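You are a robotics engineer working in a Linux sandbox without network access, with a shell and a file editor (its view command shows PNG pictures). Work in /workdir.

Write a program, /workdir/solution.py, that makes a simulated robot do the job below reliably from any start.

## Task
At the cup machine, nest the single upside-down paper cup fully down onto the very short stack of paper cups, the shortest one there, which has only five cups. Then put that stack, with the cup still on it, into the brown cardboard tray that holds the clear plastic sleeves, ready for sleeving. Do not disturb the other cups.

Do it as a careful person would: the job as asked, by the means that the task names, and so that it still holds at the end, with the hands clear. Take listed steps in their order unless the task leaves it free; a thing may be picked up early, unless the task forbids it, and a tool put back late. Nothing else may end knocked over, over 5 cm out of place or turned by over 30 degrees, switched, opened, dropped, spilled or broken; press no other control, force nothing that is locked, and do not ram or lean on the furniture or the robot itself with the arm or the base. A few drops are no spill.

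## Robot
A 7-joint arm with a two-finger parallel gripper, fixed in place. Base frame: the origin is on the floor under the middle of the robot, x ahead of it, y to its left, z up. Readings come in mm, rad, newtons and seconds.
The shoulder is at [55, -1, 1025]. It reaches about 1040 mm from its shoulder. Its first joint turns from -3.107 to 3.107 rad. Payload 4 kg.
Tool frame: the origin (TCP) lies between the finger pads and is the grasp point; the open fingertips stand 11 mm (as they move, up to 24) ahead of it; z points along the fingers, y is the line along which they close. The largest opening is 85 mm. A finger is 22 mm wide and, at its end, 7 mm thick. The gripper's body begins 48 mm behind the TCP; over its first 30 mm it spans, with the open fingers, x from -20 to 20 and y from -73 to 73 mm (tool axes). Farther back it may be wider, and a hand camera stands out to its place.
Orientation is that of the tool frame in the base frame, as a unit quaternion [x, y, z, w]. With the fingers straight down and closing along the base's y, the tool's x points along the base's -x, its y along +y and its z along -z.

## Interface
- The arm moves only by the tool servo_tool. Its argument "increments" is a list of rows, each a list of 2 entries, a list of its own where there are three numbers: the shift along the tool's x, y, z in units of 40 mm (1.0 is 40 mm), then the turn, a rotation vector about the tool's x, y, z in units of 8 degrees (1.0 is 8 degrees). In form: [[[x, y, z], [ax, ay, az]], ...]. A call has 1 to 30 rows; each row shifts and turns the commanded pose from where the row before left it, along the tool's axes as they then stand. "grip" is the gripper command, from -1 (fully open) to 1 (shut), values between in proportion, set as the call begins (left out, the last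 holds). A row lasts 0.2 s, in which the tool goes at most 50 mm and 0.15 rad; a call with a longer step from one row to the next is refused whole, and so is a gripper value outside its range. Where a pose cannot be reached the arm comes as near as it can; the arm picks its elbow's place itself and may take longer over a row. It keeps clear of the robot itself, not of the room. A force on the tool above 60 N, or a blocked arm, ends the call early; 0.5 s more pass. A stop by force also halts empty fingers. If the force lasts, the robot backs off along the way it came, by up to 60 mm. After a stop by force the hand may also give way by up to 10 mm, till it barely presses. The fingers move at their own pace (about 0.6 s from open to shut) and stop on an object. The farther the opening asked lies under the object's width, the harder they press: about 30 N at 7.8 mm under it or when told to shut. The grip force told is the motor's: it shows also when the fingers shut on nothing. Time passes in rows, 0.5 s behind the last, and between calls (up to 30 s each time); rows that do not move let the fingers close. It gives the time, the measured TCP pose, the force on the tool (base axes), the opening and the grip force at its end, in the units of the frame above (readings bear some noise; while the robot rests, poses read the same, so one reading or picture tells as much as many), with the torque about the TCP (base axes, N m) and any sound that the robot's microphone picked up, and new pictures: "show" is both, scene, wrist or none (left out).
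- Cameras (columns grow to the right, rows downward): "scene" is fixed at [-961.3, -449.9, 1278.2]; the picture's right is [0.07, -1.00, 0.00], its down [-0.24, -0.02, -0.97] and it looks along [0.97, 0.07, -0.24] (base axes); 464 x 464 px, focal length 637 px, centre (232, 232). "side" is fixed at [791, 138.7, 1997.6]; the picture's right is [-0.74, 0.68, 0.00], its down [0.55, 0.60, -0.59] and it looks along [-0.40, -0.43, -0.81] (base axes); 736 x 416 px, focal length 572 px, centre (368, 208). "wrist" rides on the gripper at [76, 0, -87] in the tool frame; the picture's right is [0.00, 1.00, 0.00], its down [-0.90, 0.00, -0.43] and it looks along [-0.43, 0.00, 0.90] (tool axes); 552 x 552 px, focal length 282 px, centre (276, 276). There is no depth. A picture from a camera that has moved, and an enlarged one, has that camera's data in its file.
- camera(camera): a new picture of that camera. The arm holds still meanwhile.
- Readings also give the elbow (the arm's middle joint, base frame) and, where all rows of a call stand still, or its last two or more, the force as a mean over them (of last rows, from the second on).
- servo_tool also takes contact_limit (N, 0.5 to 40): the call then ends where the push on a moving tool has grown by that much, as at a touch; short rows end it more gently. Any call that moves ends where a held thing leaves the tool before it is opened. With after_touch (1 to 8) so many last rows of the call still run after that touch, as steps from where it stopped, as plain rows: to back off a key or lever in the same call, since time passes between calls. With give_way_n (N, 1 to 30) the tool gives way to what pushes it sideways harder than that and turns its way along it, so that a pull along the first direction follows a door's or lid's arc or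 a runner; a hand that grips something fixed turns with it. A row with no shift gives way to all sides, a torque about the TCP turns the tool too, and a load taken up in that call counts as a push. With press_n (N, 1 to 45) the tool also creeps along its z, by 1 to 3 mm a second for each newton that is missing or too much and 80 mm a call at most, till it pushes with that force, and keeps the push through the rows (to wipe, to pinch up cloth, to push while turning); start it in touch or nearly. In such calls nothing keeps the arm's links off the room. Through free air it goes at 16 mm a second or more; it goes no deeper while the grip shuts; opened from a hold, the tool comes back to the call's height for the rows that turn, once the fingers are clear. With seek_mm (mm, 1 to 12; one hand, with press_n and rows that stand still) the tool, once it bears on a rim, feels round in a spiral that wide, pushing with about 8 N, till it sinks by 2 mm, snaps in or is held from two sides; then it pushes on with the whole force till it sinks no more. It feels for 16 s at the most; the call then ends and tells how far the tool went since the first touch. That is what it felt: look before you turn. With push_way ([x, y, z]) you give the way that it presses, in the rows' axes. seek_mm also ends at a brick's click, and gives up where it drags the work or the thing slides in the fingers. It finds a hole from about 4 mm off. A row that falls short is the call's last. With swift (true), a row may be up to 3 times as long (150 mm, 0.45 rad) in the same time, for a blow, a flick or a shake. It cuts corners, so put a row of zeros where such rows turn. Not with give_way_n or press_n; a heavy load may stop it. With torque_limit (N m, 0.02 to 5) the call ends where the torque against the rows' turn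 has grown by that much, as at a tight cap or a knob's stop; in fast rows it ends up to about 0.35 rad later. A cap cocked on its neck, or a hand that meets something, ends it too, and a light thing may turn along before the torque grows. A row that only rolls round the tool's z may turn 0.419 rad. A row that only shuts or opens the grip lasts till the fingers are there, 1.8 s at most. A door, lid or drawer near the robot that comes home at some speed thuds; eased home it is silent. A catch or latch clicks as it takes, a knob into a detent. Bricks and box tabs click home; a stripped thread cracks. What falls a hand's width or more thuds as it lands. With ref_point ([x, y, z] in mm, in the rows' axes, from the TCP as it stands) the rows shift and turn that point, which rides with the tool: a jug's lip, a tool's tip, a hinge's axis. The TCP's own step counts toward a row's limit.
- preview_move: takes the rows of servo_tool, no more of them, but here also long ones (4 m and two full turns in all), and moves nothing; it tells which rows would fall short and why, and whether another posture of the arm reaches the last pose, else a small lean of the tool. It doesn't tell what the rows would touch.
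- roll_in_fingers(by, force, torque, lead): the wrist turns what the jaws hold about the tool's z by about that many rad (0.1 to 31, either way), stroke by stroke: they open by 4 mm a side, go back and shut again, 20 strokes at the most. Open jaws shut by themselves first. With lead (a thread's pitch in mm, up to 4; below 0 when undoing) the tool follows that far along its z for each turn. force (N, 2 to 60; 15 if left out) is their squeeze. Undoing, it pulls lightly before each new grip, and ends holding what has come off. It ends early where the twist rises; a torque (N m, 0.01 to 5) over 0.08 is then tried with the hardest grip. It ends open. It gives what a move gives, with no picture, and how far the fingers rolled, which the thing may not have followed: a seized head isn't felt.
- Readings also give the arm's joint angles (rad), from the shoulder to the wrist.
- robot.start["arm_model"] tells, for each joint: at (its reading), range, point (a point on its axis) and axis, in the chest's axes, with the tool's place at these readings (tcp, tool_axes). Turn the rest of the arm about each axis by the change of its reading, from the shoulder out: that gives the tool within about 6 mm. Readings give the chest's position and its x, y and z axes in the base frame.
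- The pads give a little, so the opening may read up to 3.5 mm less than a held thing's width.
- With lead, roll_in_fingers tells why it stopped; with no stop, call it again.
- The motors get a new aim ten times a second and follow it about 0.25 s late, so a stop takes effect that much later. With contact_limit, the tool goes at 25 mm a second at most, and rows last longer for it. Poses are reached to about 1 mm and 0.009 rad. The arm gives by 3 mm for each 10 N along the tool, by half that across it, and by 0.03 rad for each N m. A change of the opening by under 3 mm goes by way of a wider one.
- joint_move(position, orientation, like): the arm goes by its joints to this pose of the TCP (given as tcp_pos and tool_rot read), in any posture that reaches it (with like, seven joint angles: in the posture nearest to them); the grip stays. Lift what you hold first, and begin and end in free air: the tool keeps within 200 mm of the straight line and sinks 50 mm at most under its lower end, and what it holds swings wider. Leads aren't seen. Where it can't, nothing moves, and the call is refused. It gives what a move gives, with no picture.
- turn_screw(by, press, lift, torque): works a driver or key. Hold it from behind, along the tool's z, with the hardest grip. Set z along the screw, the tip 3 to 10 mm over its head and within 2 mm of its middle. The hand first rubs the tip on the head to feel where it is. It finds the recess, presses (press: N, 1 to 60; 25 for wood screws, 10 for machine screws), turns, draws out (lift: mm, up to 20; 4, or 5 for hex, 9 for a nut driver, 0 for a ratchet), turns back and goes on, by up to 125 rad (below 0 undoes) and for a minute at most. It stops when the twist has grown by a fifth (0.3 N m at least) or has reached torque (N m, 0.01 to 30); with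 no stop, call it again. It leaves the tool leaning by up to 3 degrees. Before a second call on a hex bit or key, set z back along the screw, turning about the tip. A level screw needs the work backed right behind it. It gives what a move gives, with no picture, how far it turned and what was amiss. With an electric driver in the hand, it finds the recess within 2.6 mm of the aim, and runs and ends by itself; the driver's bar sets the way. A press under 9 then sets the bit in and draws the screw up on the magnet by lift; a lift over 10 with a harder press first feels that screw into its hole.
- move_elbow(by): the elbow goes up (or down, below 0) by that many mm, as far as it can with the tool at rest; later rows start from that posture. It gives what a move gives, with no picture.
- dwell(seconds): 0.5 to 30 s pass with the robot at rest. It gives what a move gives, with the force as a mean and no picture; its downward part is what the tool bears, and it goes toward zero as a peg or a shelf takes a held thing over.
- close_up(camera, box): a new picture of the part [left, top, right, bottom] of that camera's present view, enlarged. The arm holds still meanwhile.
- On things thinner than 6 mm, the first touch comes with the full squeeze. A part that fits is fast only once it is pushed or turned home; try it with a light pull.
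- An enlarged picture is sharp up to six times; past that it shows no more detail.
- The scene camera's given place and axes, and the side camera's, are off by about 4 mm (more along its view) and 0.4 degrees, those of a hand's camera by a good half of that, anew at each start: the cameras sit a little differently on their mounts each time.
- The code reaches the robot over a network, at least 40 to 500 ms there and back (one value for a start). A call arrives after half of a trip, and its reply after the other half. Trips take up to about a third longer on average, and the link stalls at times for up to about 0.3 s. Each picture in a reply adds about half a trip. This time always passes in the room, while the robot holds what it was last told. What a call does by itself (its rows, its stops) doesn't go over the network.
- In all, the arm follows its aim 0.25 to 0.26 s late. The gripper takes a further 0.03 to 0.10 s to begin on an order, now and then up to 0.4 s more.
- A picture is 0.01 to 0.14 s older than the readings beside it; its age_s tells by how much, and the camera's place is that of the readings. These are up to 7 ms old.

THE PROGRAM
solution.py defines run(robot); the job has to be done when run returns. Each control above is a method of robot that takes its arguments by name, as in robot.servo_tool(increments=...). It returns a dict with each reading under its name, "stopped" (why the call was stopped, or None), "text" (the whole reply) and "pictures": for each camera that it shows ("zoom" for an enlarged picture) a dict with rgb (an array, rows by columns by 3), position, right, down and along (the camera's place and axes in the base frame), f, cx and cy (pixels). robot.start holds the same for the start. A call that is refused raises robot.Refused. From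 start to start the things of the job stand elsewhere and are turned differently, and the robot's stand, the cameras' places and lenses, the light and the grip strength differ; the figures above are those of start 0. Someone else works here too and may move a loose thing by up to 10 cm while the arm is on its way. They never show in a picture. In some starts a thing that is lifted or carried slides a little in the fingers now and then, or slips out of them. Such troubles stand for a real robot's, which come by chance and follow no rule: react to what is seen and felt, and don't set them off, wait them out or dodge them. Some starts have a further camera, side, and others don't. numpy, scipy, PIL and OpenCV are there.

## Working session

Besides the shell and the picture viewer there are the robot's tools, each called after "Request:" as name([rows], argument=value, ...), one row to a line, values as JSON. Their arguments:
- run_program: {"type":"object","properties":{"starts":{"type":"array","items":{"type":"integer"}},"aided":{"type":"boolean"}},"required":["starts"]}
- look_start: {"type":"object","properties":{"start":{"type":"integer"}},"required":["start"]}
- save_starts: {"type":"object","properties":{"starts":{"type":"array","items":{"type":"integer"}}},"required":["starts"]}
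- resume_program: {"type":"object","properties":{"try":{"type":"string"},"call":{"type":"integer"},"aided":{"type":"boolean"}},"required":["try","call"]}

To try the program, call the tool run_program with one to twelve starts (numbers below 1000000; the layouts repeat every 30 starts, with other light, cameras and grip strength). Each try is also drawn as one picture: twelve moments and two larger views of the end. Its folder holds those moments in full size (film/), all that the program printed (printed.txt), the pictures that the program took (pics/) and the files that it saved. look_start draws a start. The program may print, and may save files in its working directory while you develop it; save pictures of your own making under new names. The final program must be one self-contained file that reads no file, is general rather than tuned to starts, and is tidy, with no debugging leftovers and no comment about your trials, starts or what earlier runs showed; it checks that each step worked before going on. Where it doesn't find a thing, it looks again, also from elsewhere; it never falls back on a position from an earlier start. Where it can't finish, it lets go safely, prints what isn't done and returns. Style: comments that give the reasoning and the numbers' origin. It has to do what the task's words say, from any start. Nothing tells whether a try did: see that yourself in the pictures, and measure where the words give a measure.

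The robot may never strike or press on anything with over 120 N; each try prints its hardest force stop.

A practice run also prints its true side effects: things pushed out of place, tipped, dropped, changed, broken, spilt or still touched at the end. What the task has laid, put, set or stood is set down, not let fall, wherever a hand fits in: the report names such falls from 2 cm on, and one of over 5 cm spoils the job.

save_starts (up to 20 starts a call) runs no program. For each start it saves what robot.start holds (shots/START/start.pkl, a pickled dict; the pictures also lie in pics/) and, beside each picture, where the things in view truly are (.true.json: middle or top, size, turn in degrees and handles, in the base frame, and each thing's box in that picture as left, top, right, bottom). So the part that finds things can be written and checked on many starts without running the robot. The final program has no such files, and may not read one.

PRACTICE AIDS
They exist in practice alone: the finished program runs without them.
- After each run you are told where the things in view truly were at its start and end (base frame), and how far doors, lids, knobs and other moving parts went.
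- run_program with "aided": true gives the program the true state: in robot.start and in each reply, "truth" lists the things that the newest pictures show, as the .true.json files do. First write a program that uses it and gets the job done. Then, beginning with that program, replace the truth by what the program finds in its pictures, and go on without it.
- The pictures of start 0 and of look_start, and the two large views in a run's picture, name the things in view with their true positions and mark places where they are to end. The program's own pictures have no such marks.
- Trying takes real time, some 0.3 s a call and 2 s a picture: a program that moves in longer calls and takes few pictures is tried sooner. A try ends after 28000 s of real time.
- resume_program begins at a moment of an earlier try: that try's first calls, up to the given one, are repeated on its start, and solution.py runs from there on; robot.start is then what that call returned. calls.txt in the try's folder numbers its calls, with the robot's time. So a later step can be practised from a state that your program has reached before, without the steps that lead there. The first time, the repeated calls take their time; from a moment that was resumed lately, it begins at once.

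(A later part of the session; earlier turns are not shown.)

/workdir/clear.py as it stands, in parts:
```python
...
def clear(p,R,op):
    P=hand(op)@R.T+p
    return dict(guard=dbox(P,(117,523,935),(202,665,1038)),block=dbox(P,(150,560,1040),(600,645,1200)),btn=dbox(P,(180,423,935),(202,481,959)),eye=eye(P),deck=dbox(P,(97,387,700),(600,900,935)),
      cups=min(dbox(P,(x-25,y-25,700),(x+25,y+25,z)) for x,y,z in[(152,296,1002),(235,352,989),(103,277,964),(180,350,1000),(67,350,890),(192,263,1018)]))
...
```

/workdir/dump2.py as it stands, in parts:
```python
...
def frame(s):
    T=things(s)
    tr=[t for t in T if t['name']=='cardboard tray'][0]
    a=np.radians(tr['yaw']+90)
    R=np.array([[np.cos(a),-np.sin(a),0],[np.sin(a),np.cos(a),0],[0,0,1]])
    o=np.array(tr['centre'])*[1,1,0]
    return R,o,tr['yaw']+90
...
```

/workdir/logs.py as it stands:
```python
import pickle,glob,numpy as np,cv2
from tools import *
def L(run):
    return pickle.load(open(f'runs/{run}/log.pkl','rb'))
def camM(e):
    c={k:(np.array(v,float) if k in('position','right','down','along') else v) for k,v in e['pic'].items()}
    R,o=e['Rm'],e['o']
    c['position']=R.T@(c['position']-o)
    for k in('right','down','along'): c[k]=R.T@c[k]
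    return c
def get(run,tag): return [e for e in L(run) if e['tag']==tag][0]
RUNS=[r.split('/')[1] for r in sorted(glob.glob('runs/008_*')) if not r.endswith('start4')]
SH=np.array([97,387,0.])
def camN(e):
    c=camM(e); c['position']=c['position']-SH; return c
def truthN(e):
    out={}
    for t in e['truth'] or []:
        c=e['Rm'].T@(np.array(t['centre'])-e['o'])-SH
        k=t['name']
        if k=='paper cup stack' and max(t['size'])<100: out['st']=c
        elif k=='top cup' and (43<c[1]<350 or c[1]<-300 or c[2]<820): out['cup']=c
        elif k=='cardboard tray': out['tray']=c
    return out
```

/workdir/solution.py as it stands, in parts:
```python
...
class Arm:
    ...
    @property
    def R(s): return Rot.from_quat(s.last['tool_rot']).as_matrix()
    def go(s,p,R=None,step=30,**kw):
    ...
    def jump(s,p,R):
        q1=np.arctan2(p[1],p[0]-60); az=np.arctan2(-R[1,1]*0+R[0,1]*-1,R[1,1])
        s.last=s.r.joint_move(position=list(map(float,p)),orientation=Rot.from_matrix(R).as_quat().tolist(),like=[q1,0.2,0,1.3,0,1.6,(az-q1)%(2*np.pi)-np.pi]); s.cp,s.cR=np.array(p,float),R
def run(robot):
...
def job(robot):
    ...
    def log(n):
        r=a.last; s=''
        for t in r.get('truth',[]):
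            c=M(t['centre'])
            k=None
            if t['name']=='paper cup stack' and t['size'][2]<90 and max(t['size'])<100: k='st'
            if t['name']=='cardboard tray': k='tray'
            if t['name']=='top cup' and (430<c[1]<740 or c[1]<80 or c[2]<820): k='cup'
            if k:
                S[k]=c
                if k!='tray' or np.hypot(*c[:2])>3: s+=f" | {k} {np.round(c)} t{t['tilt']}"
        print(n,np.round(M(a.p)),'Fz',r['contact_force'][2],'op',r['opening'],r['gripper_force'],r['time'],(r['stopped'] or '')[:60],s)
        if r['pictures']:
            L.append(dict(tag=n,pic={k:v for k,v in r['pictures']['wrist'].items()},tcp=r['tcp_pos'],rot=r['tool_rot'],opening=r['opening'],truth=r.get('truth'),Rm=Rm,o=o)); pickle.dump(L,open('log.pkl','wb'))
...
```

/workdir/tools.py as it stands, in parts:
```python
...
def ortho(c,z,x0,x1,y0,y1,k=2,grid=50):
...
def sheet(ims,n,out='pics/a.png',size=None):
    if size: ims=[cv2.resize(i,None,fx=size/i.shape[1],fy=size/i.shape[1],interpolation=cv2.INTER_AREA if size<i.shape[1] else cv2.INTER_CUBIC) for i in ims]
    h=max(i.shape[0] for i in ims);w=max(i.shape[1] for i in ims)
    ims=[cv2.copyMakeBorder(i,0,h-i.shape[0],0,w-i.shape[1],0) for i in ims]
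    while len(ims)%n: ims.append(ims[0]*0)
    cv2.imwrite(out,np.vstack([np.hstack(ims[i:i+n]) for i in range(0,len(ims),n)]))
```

View /workdir/pics/a.png

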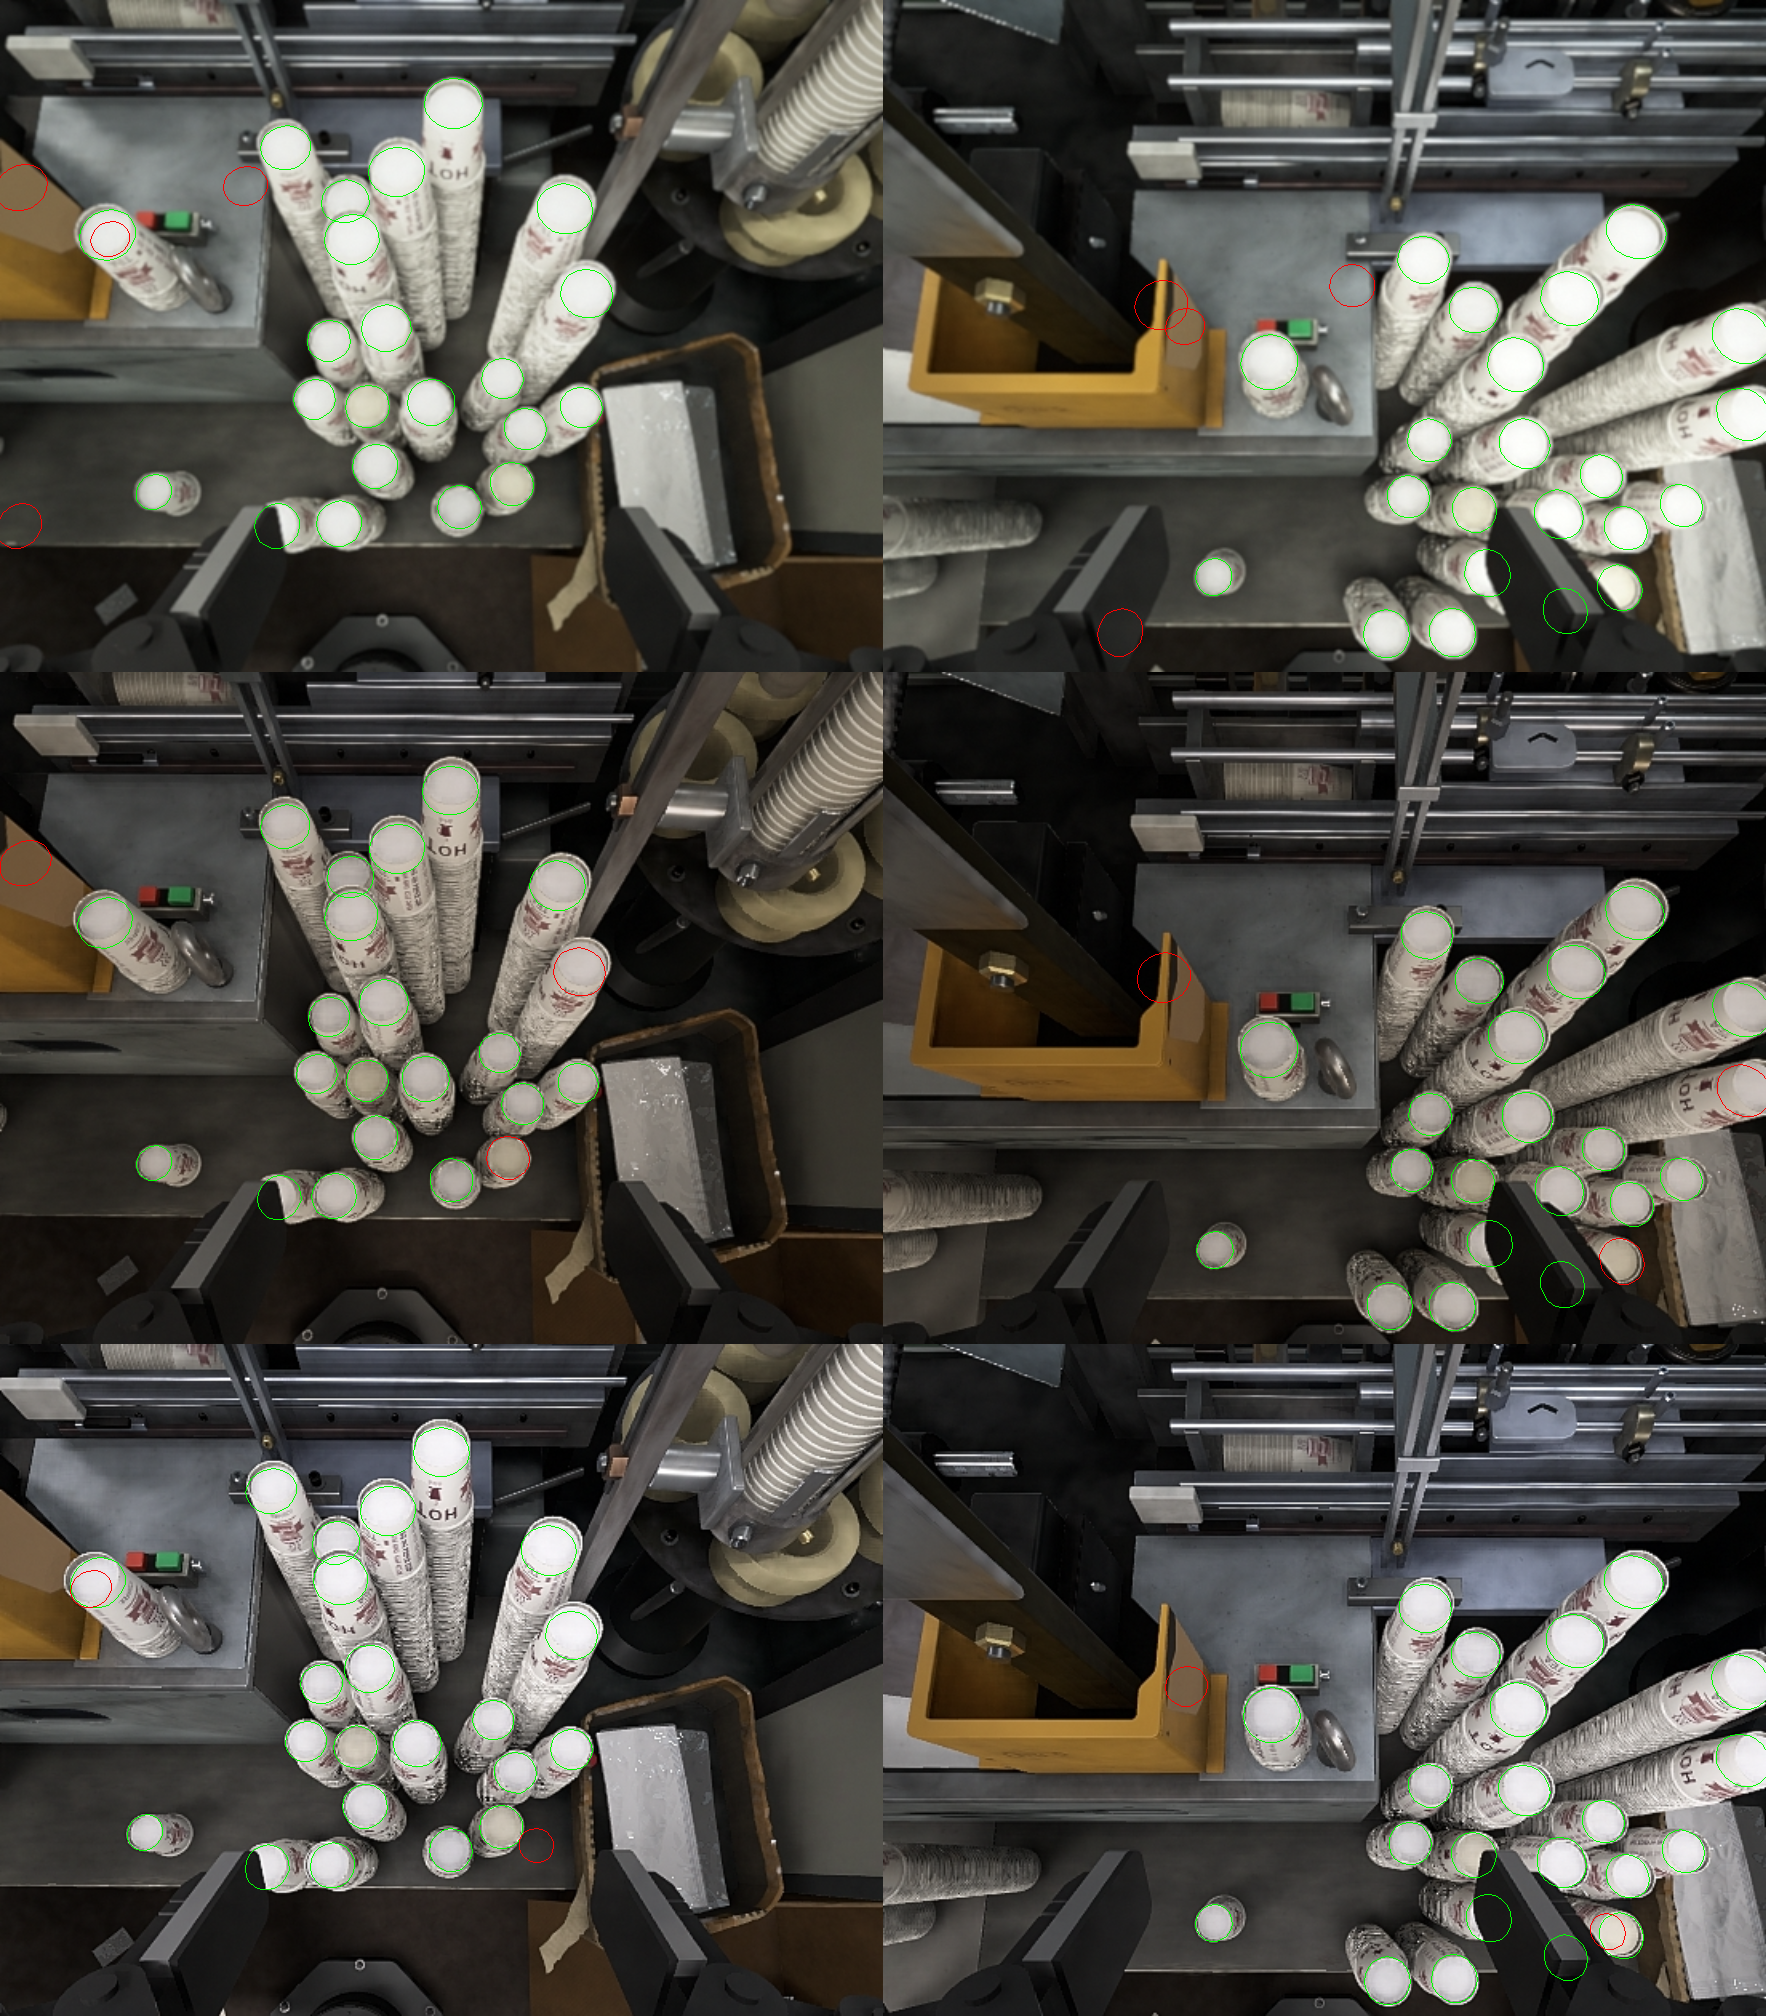

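```bash
cd /workdir
python -c "
from logs import *
ims=[]
for z,t,rs in [(815,'v3',RUNS),(815,'carry',RUNS),(815,'end',RUNS),(761,'carry',['008_start2']),(761,'end',['008_start13']),(761,'end',['008_start18'])]:
    A=np.mean([ortho(camN(get(r,t)),z,-260,100,-550,-270,k=2,grid=20).astype(float) for r in rs],0)
    ims.append(np.clip(A*1.4,0,255).astype(np.uint8))
sheet(ims,3)
"
```

```text
(no output)
```

View /workdir/pics/a.png

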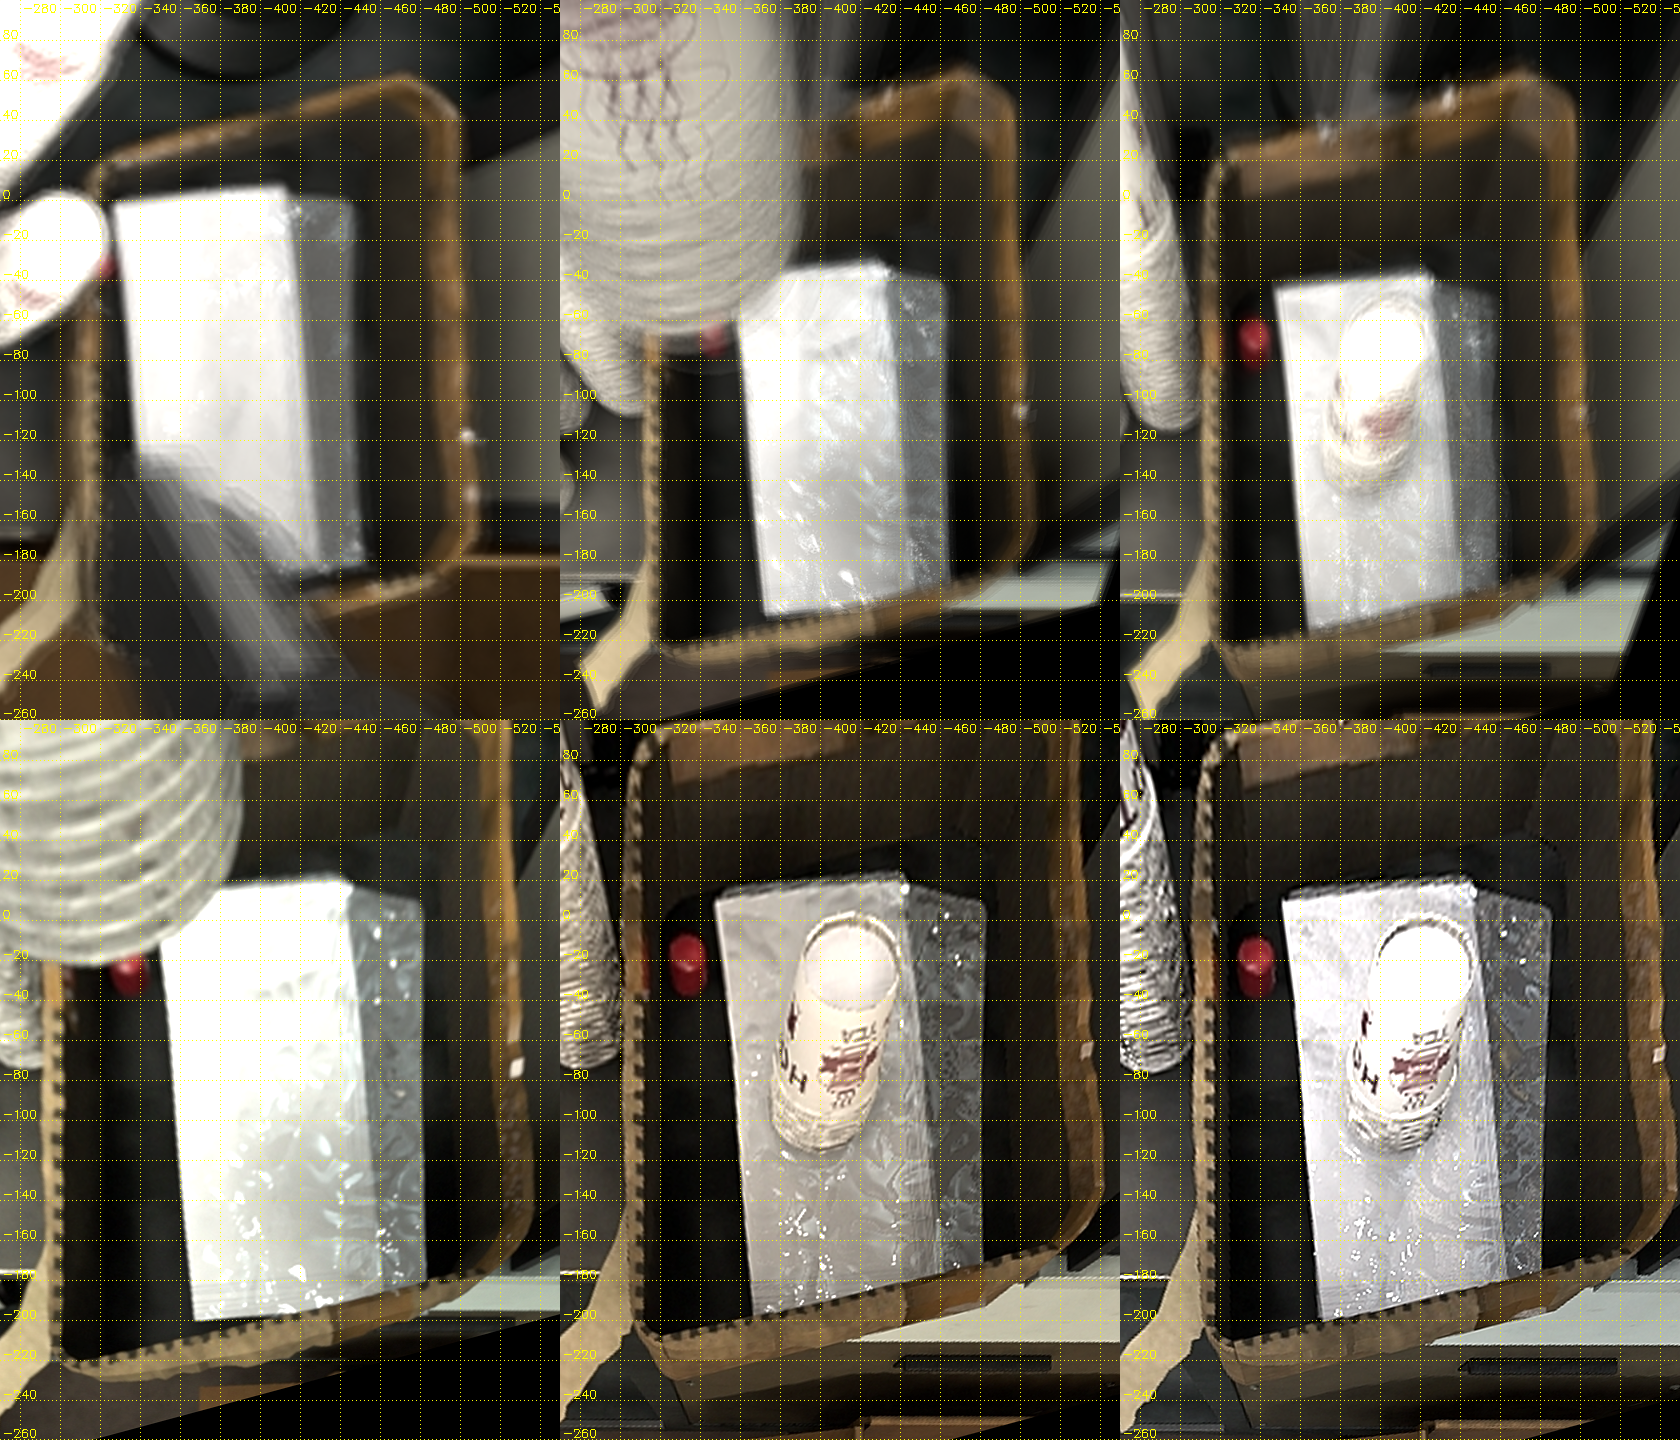

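```bash
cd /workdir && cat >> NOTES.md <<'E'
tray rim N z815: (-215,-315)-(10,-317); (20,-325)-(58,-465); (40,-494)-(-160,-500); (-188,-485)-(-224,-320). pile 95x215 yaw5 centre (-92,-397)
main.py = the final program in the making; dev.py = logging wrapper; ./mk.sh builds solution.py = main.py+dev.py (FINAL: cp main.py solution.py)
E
cat > main.py <<'E'
"""Nest the single paper cup onto the shortest stack, then stand that stack in the cardboard tray.

The hand camera first finds the machine by its yellow guard.  From then on everything is in the
machine's frame, in mm and degrees: the origin lies on the floor under the front right corner of
the deck, x runs into the machine, y to the left and z up.  Only the machine's fixed shape and the
shapes of a cup and of the tray are known beforehand (all measured in hand-camera pictures); where
the cups and the tray are is looked up, and looked up again just before the hand closes in.
"""
import itertools
from typing import NamedTuple

import cv2
import numpy as np
from scipy import ndimage
from scipy.spatial.transform import Rotation

UP = np.array([0.0, 0.0, 1.0])


class Setback(Exception):
    """A step did not work out; the job goes on from a fresh look at the machine."""


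# ---------------------------------------------------------------------------------------- geometry

def unit(v):
    return v / np.maximum(np.linalg.norm(v, axis=-1, keepdims=True), 1e-9)


def grid(*axes):
    """Every combination of the given values, one per row."""
    return np.stack(np.meshgrid(*axes, indexing="ij"), -1).reshape(-1, len(axes)).astype(float)


def span(reach, step):
    return np.arange(-(reach // step), reach // step + 1) * step


def heading(degrees):
    angle = np.radians(degrees)
    return np.stack([np.cos(angle), np.sin(angle), 0 * angle], -1)


def bearing(v):
    return np.degrees(np.arctan2(v[1], v[0]))


def turn_z(degrees):
    return Rotation.from_euler("z", degrees, degrees=True).as_matrix()


def placed(points, places):
    """The points of a shape, once for each of the places (x, y, turn about z)."""
    c, s = np.cos(np.radians(places[:, 2:3])), np.sin(np.radians(places[:, 2:3]))
    x, y, z = np.transpose(points)
    return np.stack([places[:, :1] + c * x - s * y, places[:, 1:2] + s * x + c * y, 0 * c + z], -1)


def best_of(score, tries):
    values = np.concatenate([score(part) for part in np.array_split(tries, len(tries) // 4000 + 1)])
    return tries[values.argmax()], values.max()


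def climb(score, start, steps, halvings=2):
    """Walk uphill from start on ever finer grids; gives the summit and its score."""
    offsets = np.array(list(itertools.product((0, -1, 1), repeat=len(start))))
    for level in range(halvings + 1):
        for _ in range(10):
            previous = start
            start, value = best_of(score, start + offsets * steps / 2 ** level)
            if np.array_equal(start, previous):
                break
    return start, value


def tool_axes(az, tilt):
    """The tool's axes as columns.  The fingers close level, across the compass direction az, and
    lean toward az by tilt; the camera sits on the side away from az."""
    lean = Rotation.from_euler("y", -tilt, degrees=True).as_matrix()
    return turn_z(az) @ lean @ np.diag([-1.0, 1.0, -1.0])


class Pose(NamedTuple):
    at: np.ndarray
    az: float
    tilt: float

    @property
    def axes(self):
        return tool_axes(self.az, self.tilt)

    def shifted(self, by):
        return self._replace(at=self.at + by)

    def backed(self, mm):
        return self.shifted(-mm * self.axes[:, 2])


# ------------------------------------------------------------------------------------ what is where

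LEDGE, DECK, SLEEVES = 750.0, 935.0, 761.0      # heights of the surfaces that cups stand on
CUP, STACK, NESTED = 50.0, 70.8, 75.0           # heights of one cup, of the stack, of both nested
RIM_RADIUS, BASE_RADIUS = 25.2, 18.9            # a cup's open end and its closed end
WALL_TAPER = 0.102                              # radius gained per mm from the closed end
DISC_RADIUS, DISC_DEPTH = 17.4, 3.8             # the white disc sunk into the closed end
TRAY_TOP = 815.0


# Obstacles are upright prisms: (x, y, turn, half length, half width, rounding, top).
def block(x0, x1, y0, y1, top):
    return (x0 + x1) / 2, (y0 + y1) / 2, 0, (x1 - x0) / 2, (y1 - y0) / 2, 0, top


def bar(a, b, radius, top):
    run = np.subtract(b, a)[:2]
    return a[0] + run[0] / 2, a[1] + run[1] / 2, bearing(run), np.hypot(*run) / 2, 0, radius, top


MACHINE = [
    block(-169, 400, -512, 900, LEDGE),
    block(0, 400, 0, 900, DECK),
    block(21, 108, 135, 280, 1040),             # yellow guard
    block(21, 105, 119, 315, 938),              # its foot plate
    block(53, 400, 173, 258, 1400),             # the lever that rises out of it
    block(83, 105, 36, 94, 959),                # start and stop buttons
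    bar((23, 23), (54, 40), 7, 975),            # lifting eye, at its widest
    bar((30, 27), (47, 37), 7, 991),            # lifting eye, its crown
    block(190, 400, -270, 173, 1100),           # rails at the back
    block(30, 400, -520, -300, 1400),           # feeder behind the tray
    block(-177, 400, -900, -512, 1500),         # cabinet on the right
]

# Between the lifting eye and the guard, at the deck's front, both fingers fit beside the stack.
DECK_FRONT = np.array([27.0, 85.0, DECK])


class Cups(NamedTuple):
    """A cup or a stack: the middle of its open end, the way to its closed end, and its length."""
    foot: np.ndarray
    axis: np.ndarray
    height: float

    @property
    def standing(self):
        return self.axis[2] > 0.9

    @property
    def obstacle(self):
        top = self.foot + self.height * self.axis
        return bar(self.foot, top, RIM_RADIUS, top[2] if self.standing else self.foot[2] + RIM_RADIUS)


class Hold(NamedTuple):
    """How cups sit in the hand: their foot in the tool's frame, the tool's tilt at which they are
    upright, their length, and their width between the pads."""
    foot: np.ndarray
    tilt: float
    height: float
    width: float

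    @property
    def axis(self):
        return tool_axes(0, self.tilt).T @ UP

    def pose(self, foot, az):
        """The tool pose that stands the cups on foot."""
        return Pose(foot - tool_axes(az, self.tilt) @ self.foot, az, self.tilt)


def hold_at(tilt, up, ahead, height, width):
    """The hold with the TCP `up` above the foot and the cups' axis `ahead` of it toward az."""
    return Hold(tool_axes(0, tilt).T @ (ahead, 0, -up), tilt, height, width)


# The pads reach 21 mm past the TCP and are 22 mm wide.  The cup is held by its upper two thirds,
# so that the fingers stay above the buttons and beside the eye when it goes onto the stack.
CUP_HOLDS = [hold_at(20, 38, 0, CUP, 45.5), hold_at(-40, 38, -5, CUP, 45.5)]
# Only the lowest 20 mm of the nested stack are the stack's own rims.  From the front at 45 degrees
# the pads reach down to 5 mm above the foot, which leaves room for the stack to slide in them; from
# above, the palm meets the top cup when they are 10 mm above it, so that is the second choice.
STACK_HOLDS = [hold_at(-45, 28, -7, NESTED, 50), hold_at(20, 33, 0, NESTED, 50)]
OPEN = 60.0                                     # 5 mm of play on each side of the rims


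def filled(x, y, z, step):
    return grid(*(np.linspace(a, b, int(np.ceil((b - a) / step)) + 1) for a, b in (x, y, z)))


def hand_points(opening):
    """Points that fill the hand, in the tool's frame, from its data and from pictures of it."""
    half = opening / 2
    finger = np.vstack([filled((-11, 11), (half, half + 7), (-17, 21), 8),
                        filled((-13.5, 13.5), (half, half + 14), (-27, -4), 9),
                        filled((-19, 19), (half - 5, half + 32), (-44, -24), 10)])
    return np.vstack([finger, finger * (1, -1, 1),
                      filled((-20, 20), (-70, 70), (-100, -48), 18),        # palm and linkage
                      filled((-55, 40), (-20, 20), (-125, -85), 20),        # connector box
                      filled((65, 100), (-14, 14), (-122, -87), 18),        # camera
                      filled((-38, 38), (-38, 38), (-300, -100), 38)])      # wrist


def load_points(hold):
    """The hand's points together with those of the cups that it holds."""
    around = RIM_RADIUS * heading(np.arange(0, 360, 30)) @ tool_axes(0, hold.tilt)
    rings = [hold.foot + up * hold.axis + around for up in (0, hold.height - CUP / 2)]
    return np.vstack([hand_points(hold.width), *rings])


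def gaps(points, poses, obstacles):
    """For each obstacle, how near the points come to it in any of the poses."""
    x, y, turn, half_length, half_width, rounding, top = np.transpose(obstacles)
    nearest = np.full(len(obstacles), np.inf)
    for pose in poses:
        p = points @ pose.axes.T + pose.at
        local = ((p[:, :1] - x) + 1j * (p[:, 1:2] - y)) * np.exp(-1j * np.radians(turn))
        flat = np.hypot(np.maximum(abs(local.real) - half_length, 0),
                        np.maximum(abs(local.imag) - half_width, 0)) - rounding
        distance = np.hypot(np.maximum(flat, 0), np.maximum(p[:, 2:] - top, 0))
        nearest = np.minimum(nearest, distance.min(0))
    return nearest


# ------------------------------------------------------------------------------------------- seeing

class View:
    """A hand-camera picture with its camera, in the arm's working frame."""

    def __init__(self, picture, arm):
        self.rgb = np.asarray(picture["rgb"], np.float32)
        self.tcp, self.tool = arm.measured()
        self.eye = (np.array(picture["position"]) - arm.origin) @ arm.rot + self.tool @ arm.eye_shift
        self.axes = np.array([picture[name] for name in ("right", "down", "along")]) @ arm.rot
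        self.f = picture["f"]
        self.centre = np.array([picture["cx"], picture["cy"]]) - 0.5
        # The weakest channel tells white paper from yellow and brown; its logarithm makes
        # contrasts independent of the light.
        self.white = np.log(self.rgb.min(2) + 20)
        self.warm = np.maximum(self.rgb[..., 0] - self.rgb[..., 2], 0)

    def project(self, points):
        p = (points - self.eye) @ self.axes.T
        return self.centre + self.f * p[..., :2] / np.maximum(p[..., 2:], 1e-3)

    def on_plane(self, pixel, z):
        ray = np.append((pixel - self.centre) / self.f, 1) @ self.axes
        return self.eye + ray * (z - self.eye[2]) / ray[2]


def blurred(image, sigma):
    return cv2.GaussianBlur(image, (0, 0), sigma)


def read(image, pixels):
    return ndimage.map_coordinates(image, [pixels[..., 1], pixels[..., 0]], order=1)


def step_score(view, image, edges, gap):
    """A function that tells, for places (x, y, turn) of a shape, by how much the image rises across
    the shape's edges.  An edge is (start, end, the way to its high side); gap is in mm."""
    points = np.vstack([np.linspace(a, b, 12) for a, b, _ in edges])
    across = np.repeat([(*way, 0) for _, _, way in edges], 12, 0) * gap
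    image = blurred(image, 0.35 * gap)

    def score(places, shift=0):
        high, low = (read(image, view.project(placed(points + side, places) - shift))
                     for side in (across, -across))
        return (high - low).mean(1)
    return score


# The guard's outline about the middle of its U-shaped top; the high side is the yellow one.
GUARD_MIDDLE = np.array([45.0, 207.0, 0.0])
GUARD_EDGES = [
    ((-10.5, -55, 1040), (-10.5, 0, 1040), (-1, 0)),        # back of the front wall
    ((-10.5, 2, 1040), (-10.5, 57, 1040), (-1, 0)),
    ((-24, -67, DECK), (-24, 68, DECK), (1, 0)),            # its foot
    ((-9, 72.5, 1040), (55, 72.5, 1040), (0, -1)),          # left wall
    ((-5, 61.5, 1040), (55, 61.5, 1040), (0, 1)),
    ((-21, -72, 1040), (15, -72, 1040), (0, 1)),            # right wall
    ((-7, -58.5, 1040), (7, -58.5, 1040), (0, -1)),
]


def yellow_patches(view):
    """For each large patch of the guard's colour: its middle pixel, and the picture's yellowness
    scaled so that this patch reads about 1."""
    hue, saturation, value = cv2.split(cv2.cvtColor(blurred(view.rgb, 0.8), cv2.COLOR_RGB2HSV))
    paint = (hue > 26) & (hue < 54) & (saturation > 0.55) & (value > 50)    # the paint's hue is 36
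    count, labels, stats, middles = cv2.connectedComponentsWithStats(paint.astype(np.uint8))
    for i in range(1, count):
        if stats[i, cv2.CC_STAT_AREA] > 800:
            yield middles[i], np.minimum(view.warm / np.percentile(view.warm[labels == i], 60), 1)


def find_guard(view):
    """The best place (x, y, turn) for the guard, its score, and the yellowness it was found in."""
    best = None, 0, None
    for middle, yellow in yellow_patches(view):
        score = step_score(view, yellow, GUARD_EDGES, 5)
        x, y, _ = view.on_plane(middle, 1000)
        facing = bearing((x, y) - view.eye[:2])
        place, _ = best_of(score, grid(x + span(48, 6), y + span(48, 6), facing + span(84, 6)))
        place, value = climb(score, place, (3, 3, 3))
        if value > best[1]:
            best = place, value, yellow
    return best


def refine_guard(views):
    """The guard's place together with the error of the camera's place on the hand.  That error, a
    few mm, turns with the hand, so views taken with the hand turned differently tell it apart."""
    finds = [find_guard(view) for view in views]
    if min(value for _, value, _ in finds) < 0.45:
        raise Setback("the yellow guard is not where it seemed to be")
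    fit = np.append(np.mean([place for place, _, _ in finds], 0), (0, 0, 0))
    for gap in (4, 2):
        scores = [step_score(view, yellow, GUARD_EDGES, gap) for view, (_, _, yellow) in zip(views, finds)]
        fit, _ = climb(lambda fits: sum(score(fits[:, :3], (fits[:, 3:] @ view.tool.T)[:, None])
                                        for view, score in zip(views, scores)),
                       fit, np.array([1, 1, 0.3, 1, 1, 1]) * gap / 4)
    return fit[:3], fit[3:]


# The tray about the middle of its pile of sleeves: the inside of its brown rim, and the pale pile.
TRAY_RIM = [
    ((-123, 77, TRAY_TOP), (102, 75, TRAY_TOP), (0, 1)),
    ((107, 71, TRAY_TOP), (145, -68, TRAY_TOP), (0.96, 0.26)),
    ((132, -92, TRAY_TOP), (-68, -98, TRAY_TOP), (0, -1)),
    ((-91, -87, TRAY_TOP), (-127, 76, TRAY_TOP), (-0.98, -0.21)),
]
TRAY_PILE = [
    ((-95, 42, SLEEVES), (95, 58, SLEEVES), (0.08, -1)),
    ((104, 50, SLEEVES), (111, -30, SLEEVES), (-1, -0.08)),
]


def find_tray(view, around, reach):
    """The tray's place (x, y, turn) within reach of around, and its score."""
    rim = step_score(view, np.minimum(view.warm / 40, 1), TRAY_RIM, 5)
    pile = step_score(view, view.white, TRAY_PILE, 6)

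    def score(places):
        return rim(places) + 0.2 * pile(places)
    place, _ = best_of(score, around + grid(span(reach, 6), span(reach, 6), span(28, 4)))
    return climb(score, place, (3, 3, 2))


def tray_walls(place):
    ends = placed([end for a, b, way in TRAY_RIM for end in (a, b)], place[None])[0]
    return [bar(a, b, 3, TRAY_TOP + 2) for a, b in zip(ends, np.roll(ends, -1, 0))]


def find_tops(views):
    """The closed ends (x, y, z) of all standing cups and stacks.  Each view is laid onto level
    planes 5 mm apart; at the right height a smooth bright disc shows at one spot in all of them."""
    xs, ys, zs = np.arange(-200, 200, 2), np.arange(-520, 460, 2), np.arange(785, 1045, 5)
    dx, dy = np.mgrid[-24:25:2, -24:25:2]
    ring = np.exp(-0.5 * ((np.hypot(dx, dy) - BASE_RADIUS) / 1.2) ** 2)
    ring /= ring.sum() * BASE_RADIUS
    inside = np.hypot(dx, dy) < 12
    whites = [blurred(view.white, 0.8) for view in views]
    corners = grid((0, len(xs) - 1), (0, len(ys) - 1)).astype(np.float32)
    votes = []
    for z in zs:
        each = []
        for view, white in zip(views, whites):
            pixels = view.project(grid(xs[[0, -1]], ys[[0, -1]], [z])).astype(np.float32)
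            warp = cv2.getPerspectiveTransform(pixels, corners[:, ::-1].copy())
            gx, gy = np.gradient(cv2.warpPerspective(white, warp, (len(ys), len(xs))))
            steep = np.sqrt(gx * gx + gy * gy)
            scale = 1 / (steep + 0.05)
            each.append(-cv2.filter2D(gx * scale, -1, ring * dx) - cv2.filter2D(gy * scale, -1, ring * dy)
                        - cv2.filter2D(steep * scale, -1, inside / inside.sum()))
        # Two views agree by chance now and then, three hardly ever; the others may be blocked.
        votes.append(np.sort(each, 0)[-3:-1].mean(0))
    best, level = np.max(votes, 0), np.argmax(votes, 0)
    tops = []
    while best.max() > 0.22:
        i, j = np.unravel_index(best.argmax(), best.shape)
        tops.append(np.array([xs[i], ys[j], zs[level[i, j]]], float))
        best[np.hypot(xs[:, None] - xs[i], ys - ys[j]) < 2 * BASE_RADIUS] = 0
    return tops


def outline(feet, axes, height, eye):
    """The edges that cups show to the eye, each as points, the outward and the lengthwise direction
    there, whether it is in sight, and whether its inner side is sure to be the brighter one."""
    feet, axes = feet[:, None], axes[:, None]
    level = ((eye - feet) * axes).sum(-1, keepdims=True)
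    near = unit(eye - feet - level * axes)
    side = np.cross(axes, near)
    distance = np.maximum(((eye - feet) * near).sum(-1, keepdims=True), 1)
    graze = np.arccos(np.clip((BASE_RADIUS + WALL_TAPER * (height - level)) / distance, -1, 1))

    def arc(radius, up, middle, half):
        angle = middle + half * np.linspace(-1, 1, 14)[:, None]
        out = np.cos(angle) * near + np.sin(angle) * side
        return feet + up * axes + radius * out, out, np.cross(axes, out)

    def flank(angle):
        out = np.cos(angle) * near + np.sin(angle) * side
        down = np.linspace(3, CUP - 8, 8)[:, None]
        points = feet + (height - down) * axes + (BASE_RADIUS + WALL_TAPER * down) * out
        return points, out, WALL_TAPER * out - axes

    from_above = level > height
    return [(*arc(BASE_RADIUS, height, np.pi * from_above, 1.5), True, True),
            (*arc(DISC_RADIUS, height - DISC_DEPTH, np.pi, 1.3), from_above, True),
            (*arc(RIM_RADIUS, 0.6, np.pi * (level < 0), 1.5), True, False),
            (*flank(graze), graze < 2.6, False),
            (*flank(-graze), graze < 2.6, False)]


def outline_score(view, blur):
    """A function that tells, from 0 to 1, how well outlines of cups lie on edges in the picture."""
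    down, right = np.gradient(blurred(view.white, blur))
    slope = (right + 1j * down) * blur

    def score(feet, axes, height):
        total = count = 0
        edges = outline(feet, np.broadcast_to(axes, feet.shape), np.reshape(height, (-1, 1, 1)), view.eye)
        for points, out, along, seen, brighter in edges:
            pixels = view.project(points)
            normal = 1j * ((view.project(points + along) - pixels) @ (1, 1j))
            normal *= np.sign((normal.conj() * ((view.project(points + out) - pixels) @ (1, 1j))).real)
            g = read(slope, pixels)
            fall = -(g * normal.conj()).real / (abs(normal) + 1e-9)
            fall = np.maximum(fall, 0 if brighter else -0.5 * fall)
            weight = np.broadcast_to(seen, points.shape)[..., 0]
            # An edge counts by its direction and, only up to a contrast of some 15 %, by its strength.
            total = total + (weight * fall ** 2 / (abs(g) + 1e-6) / (abs(g) + 0.05)).sum(1)
            count = count + weight.sum(1)
        return total / count
    return score


FITS = 0.5      # true outlines score 0.6 to 0.85, chance ones stay under 0.4


def fit_outline(view, shape, tries, steps):
    """Fit the parameters that shape turns into feet, axes and heights.  A blurred picture picks one
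    of the tries; a sharp one is then searched round it, since the closed end has several edges
    close together and a plain climb may settle on the wrong one."""
    coarse, fine = outline_score(view, 2.5), outline_score(view, 1.0)
    fit, _ = best_of(lambda fits: coarse(*shape(fits)), tries)
    fit, _ = best_of(lambda fits: fine(*shape(fits)), fit + grid(*[span(4, 1)] * len(steps)) * steps)
    return climb(lambda fits: fine(*shape(fits)), fit, np.array(steps) / 2)


def find_standing(view, cups, reach):
    """The standing cups within reach of where they were, or None."""
    def shape(fits):
        return fits, UP, cups.height
    foot, value = fit_outline(view, shape, cups.foot + grid(span(reach, 2), span(reach, 2), [0]), (0.8, 0.8, 0.8))
    return cups._replace(foot=foot) if value > FITS else None


def find_hold(view, hold):
    """The hold as the picture shows it, or None.  Flat pads let the cups shift and swing only in
    their own plane."""
    def shape(fits):
        axes = np.stack([-np.sin(np.radians(fits[:, 3])), 0 * fits[:, 3], -np.cos(np.radians(fits[:, 3]))], -1)
        return view.tcp + fits[:, :3] @ view.tool.T, axes @ view.tool.T, hold.height
    tries = (*hold.foot, hold.tilt) + grid(span(14, 2), [0], span(14, 2), span(15, 3))
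    fit, value = fit_outline(view, shape, tries, (0.8, 0.4, 0.8, 1))
    return hold._replace(foot=fit[:3], tilt=fit[3]) if value > FITS else None


# ------------------------------------------------------------------------------------------ the arm

SHOULDER = np.array([60.0, 0.0, 1025.0])        # on the first joint's axis, in the base frame
WRIST_BEHIND_TCP = 309.5                        # from the arm model, as is the stretched arm's 735 mm
CAMERA_ON_HAND = np.array([76.0, 0.0, -87.0])
STILL = [[0, 0, 0], [0, 0, 0]]


class Arm:
    """Moves the tool in a working frame: the base frame at first, the machine's once it is found."""

    def __init__(self, robot):
        self.robot = robot
        self.rot, self.origin, self.eye_shift = np.eye(3), np.zeros(3), np.zeros(3)
        self.reply = robot.start
        self.asked = 85.0
        self.aim = self.measured()      # rows add to the commanded pose, so that is tracked

    def reframe(self, rot, origin):
        """Change to a frame given in the present one."""
        self.aim = (self.aim[0] - origin) @ rot, rot.T @ self.aim[1]
        self.rot, self.origin = self.rot @ rot, self.origin + self.rot @ origin

    def measured(self):
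        return ((np.array(self.reply["tcp_pos"]) - self.origin) @ self.rot,
                self.rot.T @ Rotation.from_quat(self.reply["tool_rot"]).as_matrix())

    @property
    def pose(self):
        at, axes = self.aim
        az = bearing(axes[:, 1]) - 90
        return Pose(at, az, np.degrees(np.arctan2(axes[:, 2] @ heading(az), -axes[2, 2])))

    @property
    def shoulder(self):
        return (SHOULDER - self.origin) @ self.rot

    @property
    def holding(self):
        """Empty fingers arrive at the opening asked for and then press no more."""
        return self.reply["gripper_force"] > 3 and self.reply["opening"] > self.asked + 2

    def twist(self, pose):
        """az counted from the direction straight away from the robot, where the last joint ends."""
        return (pose.az - bearing(pose.at - self.shoulder)) % 360

    def reaches(self, pose):
        stretch = np.linalg.norm(pose.backed(WRIST_BEHIND_TCP).at - self.shoulder)
        return 280 < stretch < 720 and 40 < self.twist(pose) < 320

    def path(self, poses, step):
        """Poses from the present one through the given ones, a row's length apart.  The hand turns
        the way round that keeps the last joint off its end."""
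        dense = []
        for a, b in zip([self.pose, *poses], poses):
            swing = (bearing(b.at - self.shoulder) - bearing(a.at - self.shoulder) + 180) % 360 - 180
            turn, lean = self.twist(b) - self.twist(a) + swing, b.tilt - a.tilt
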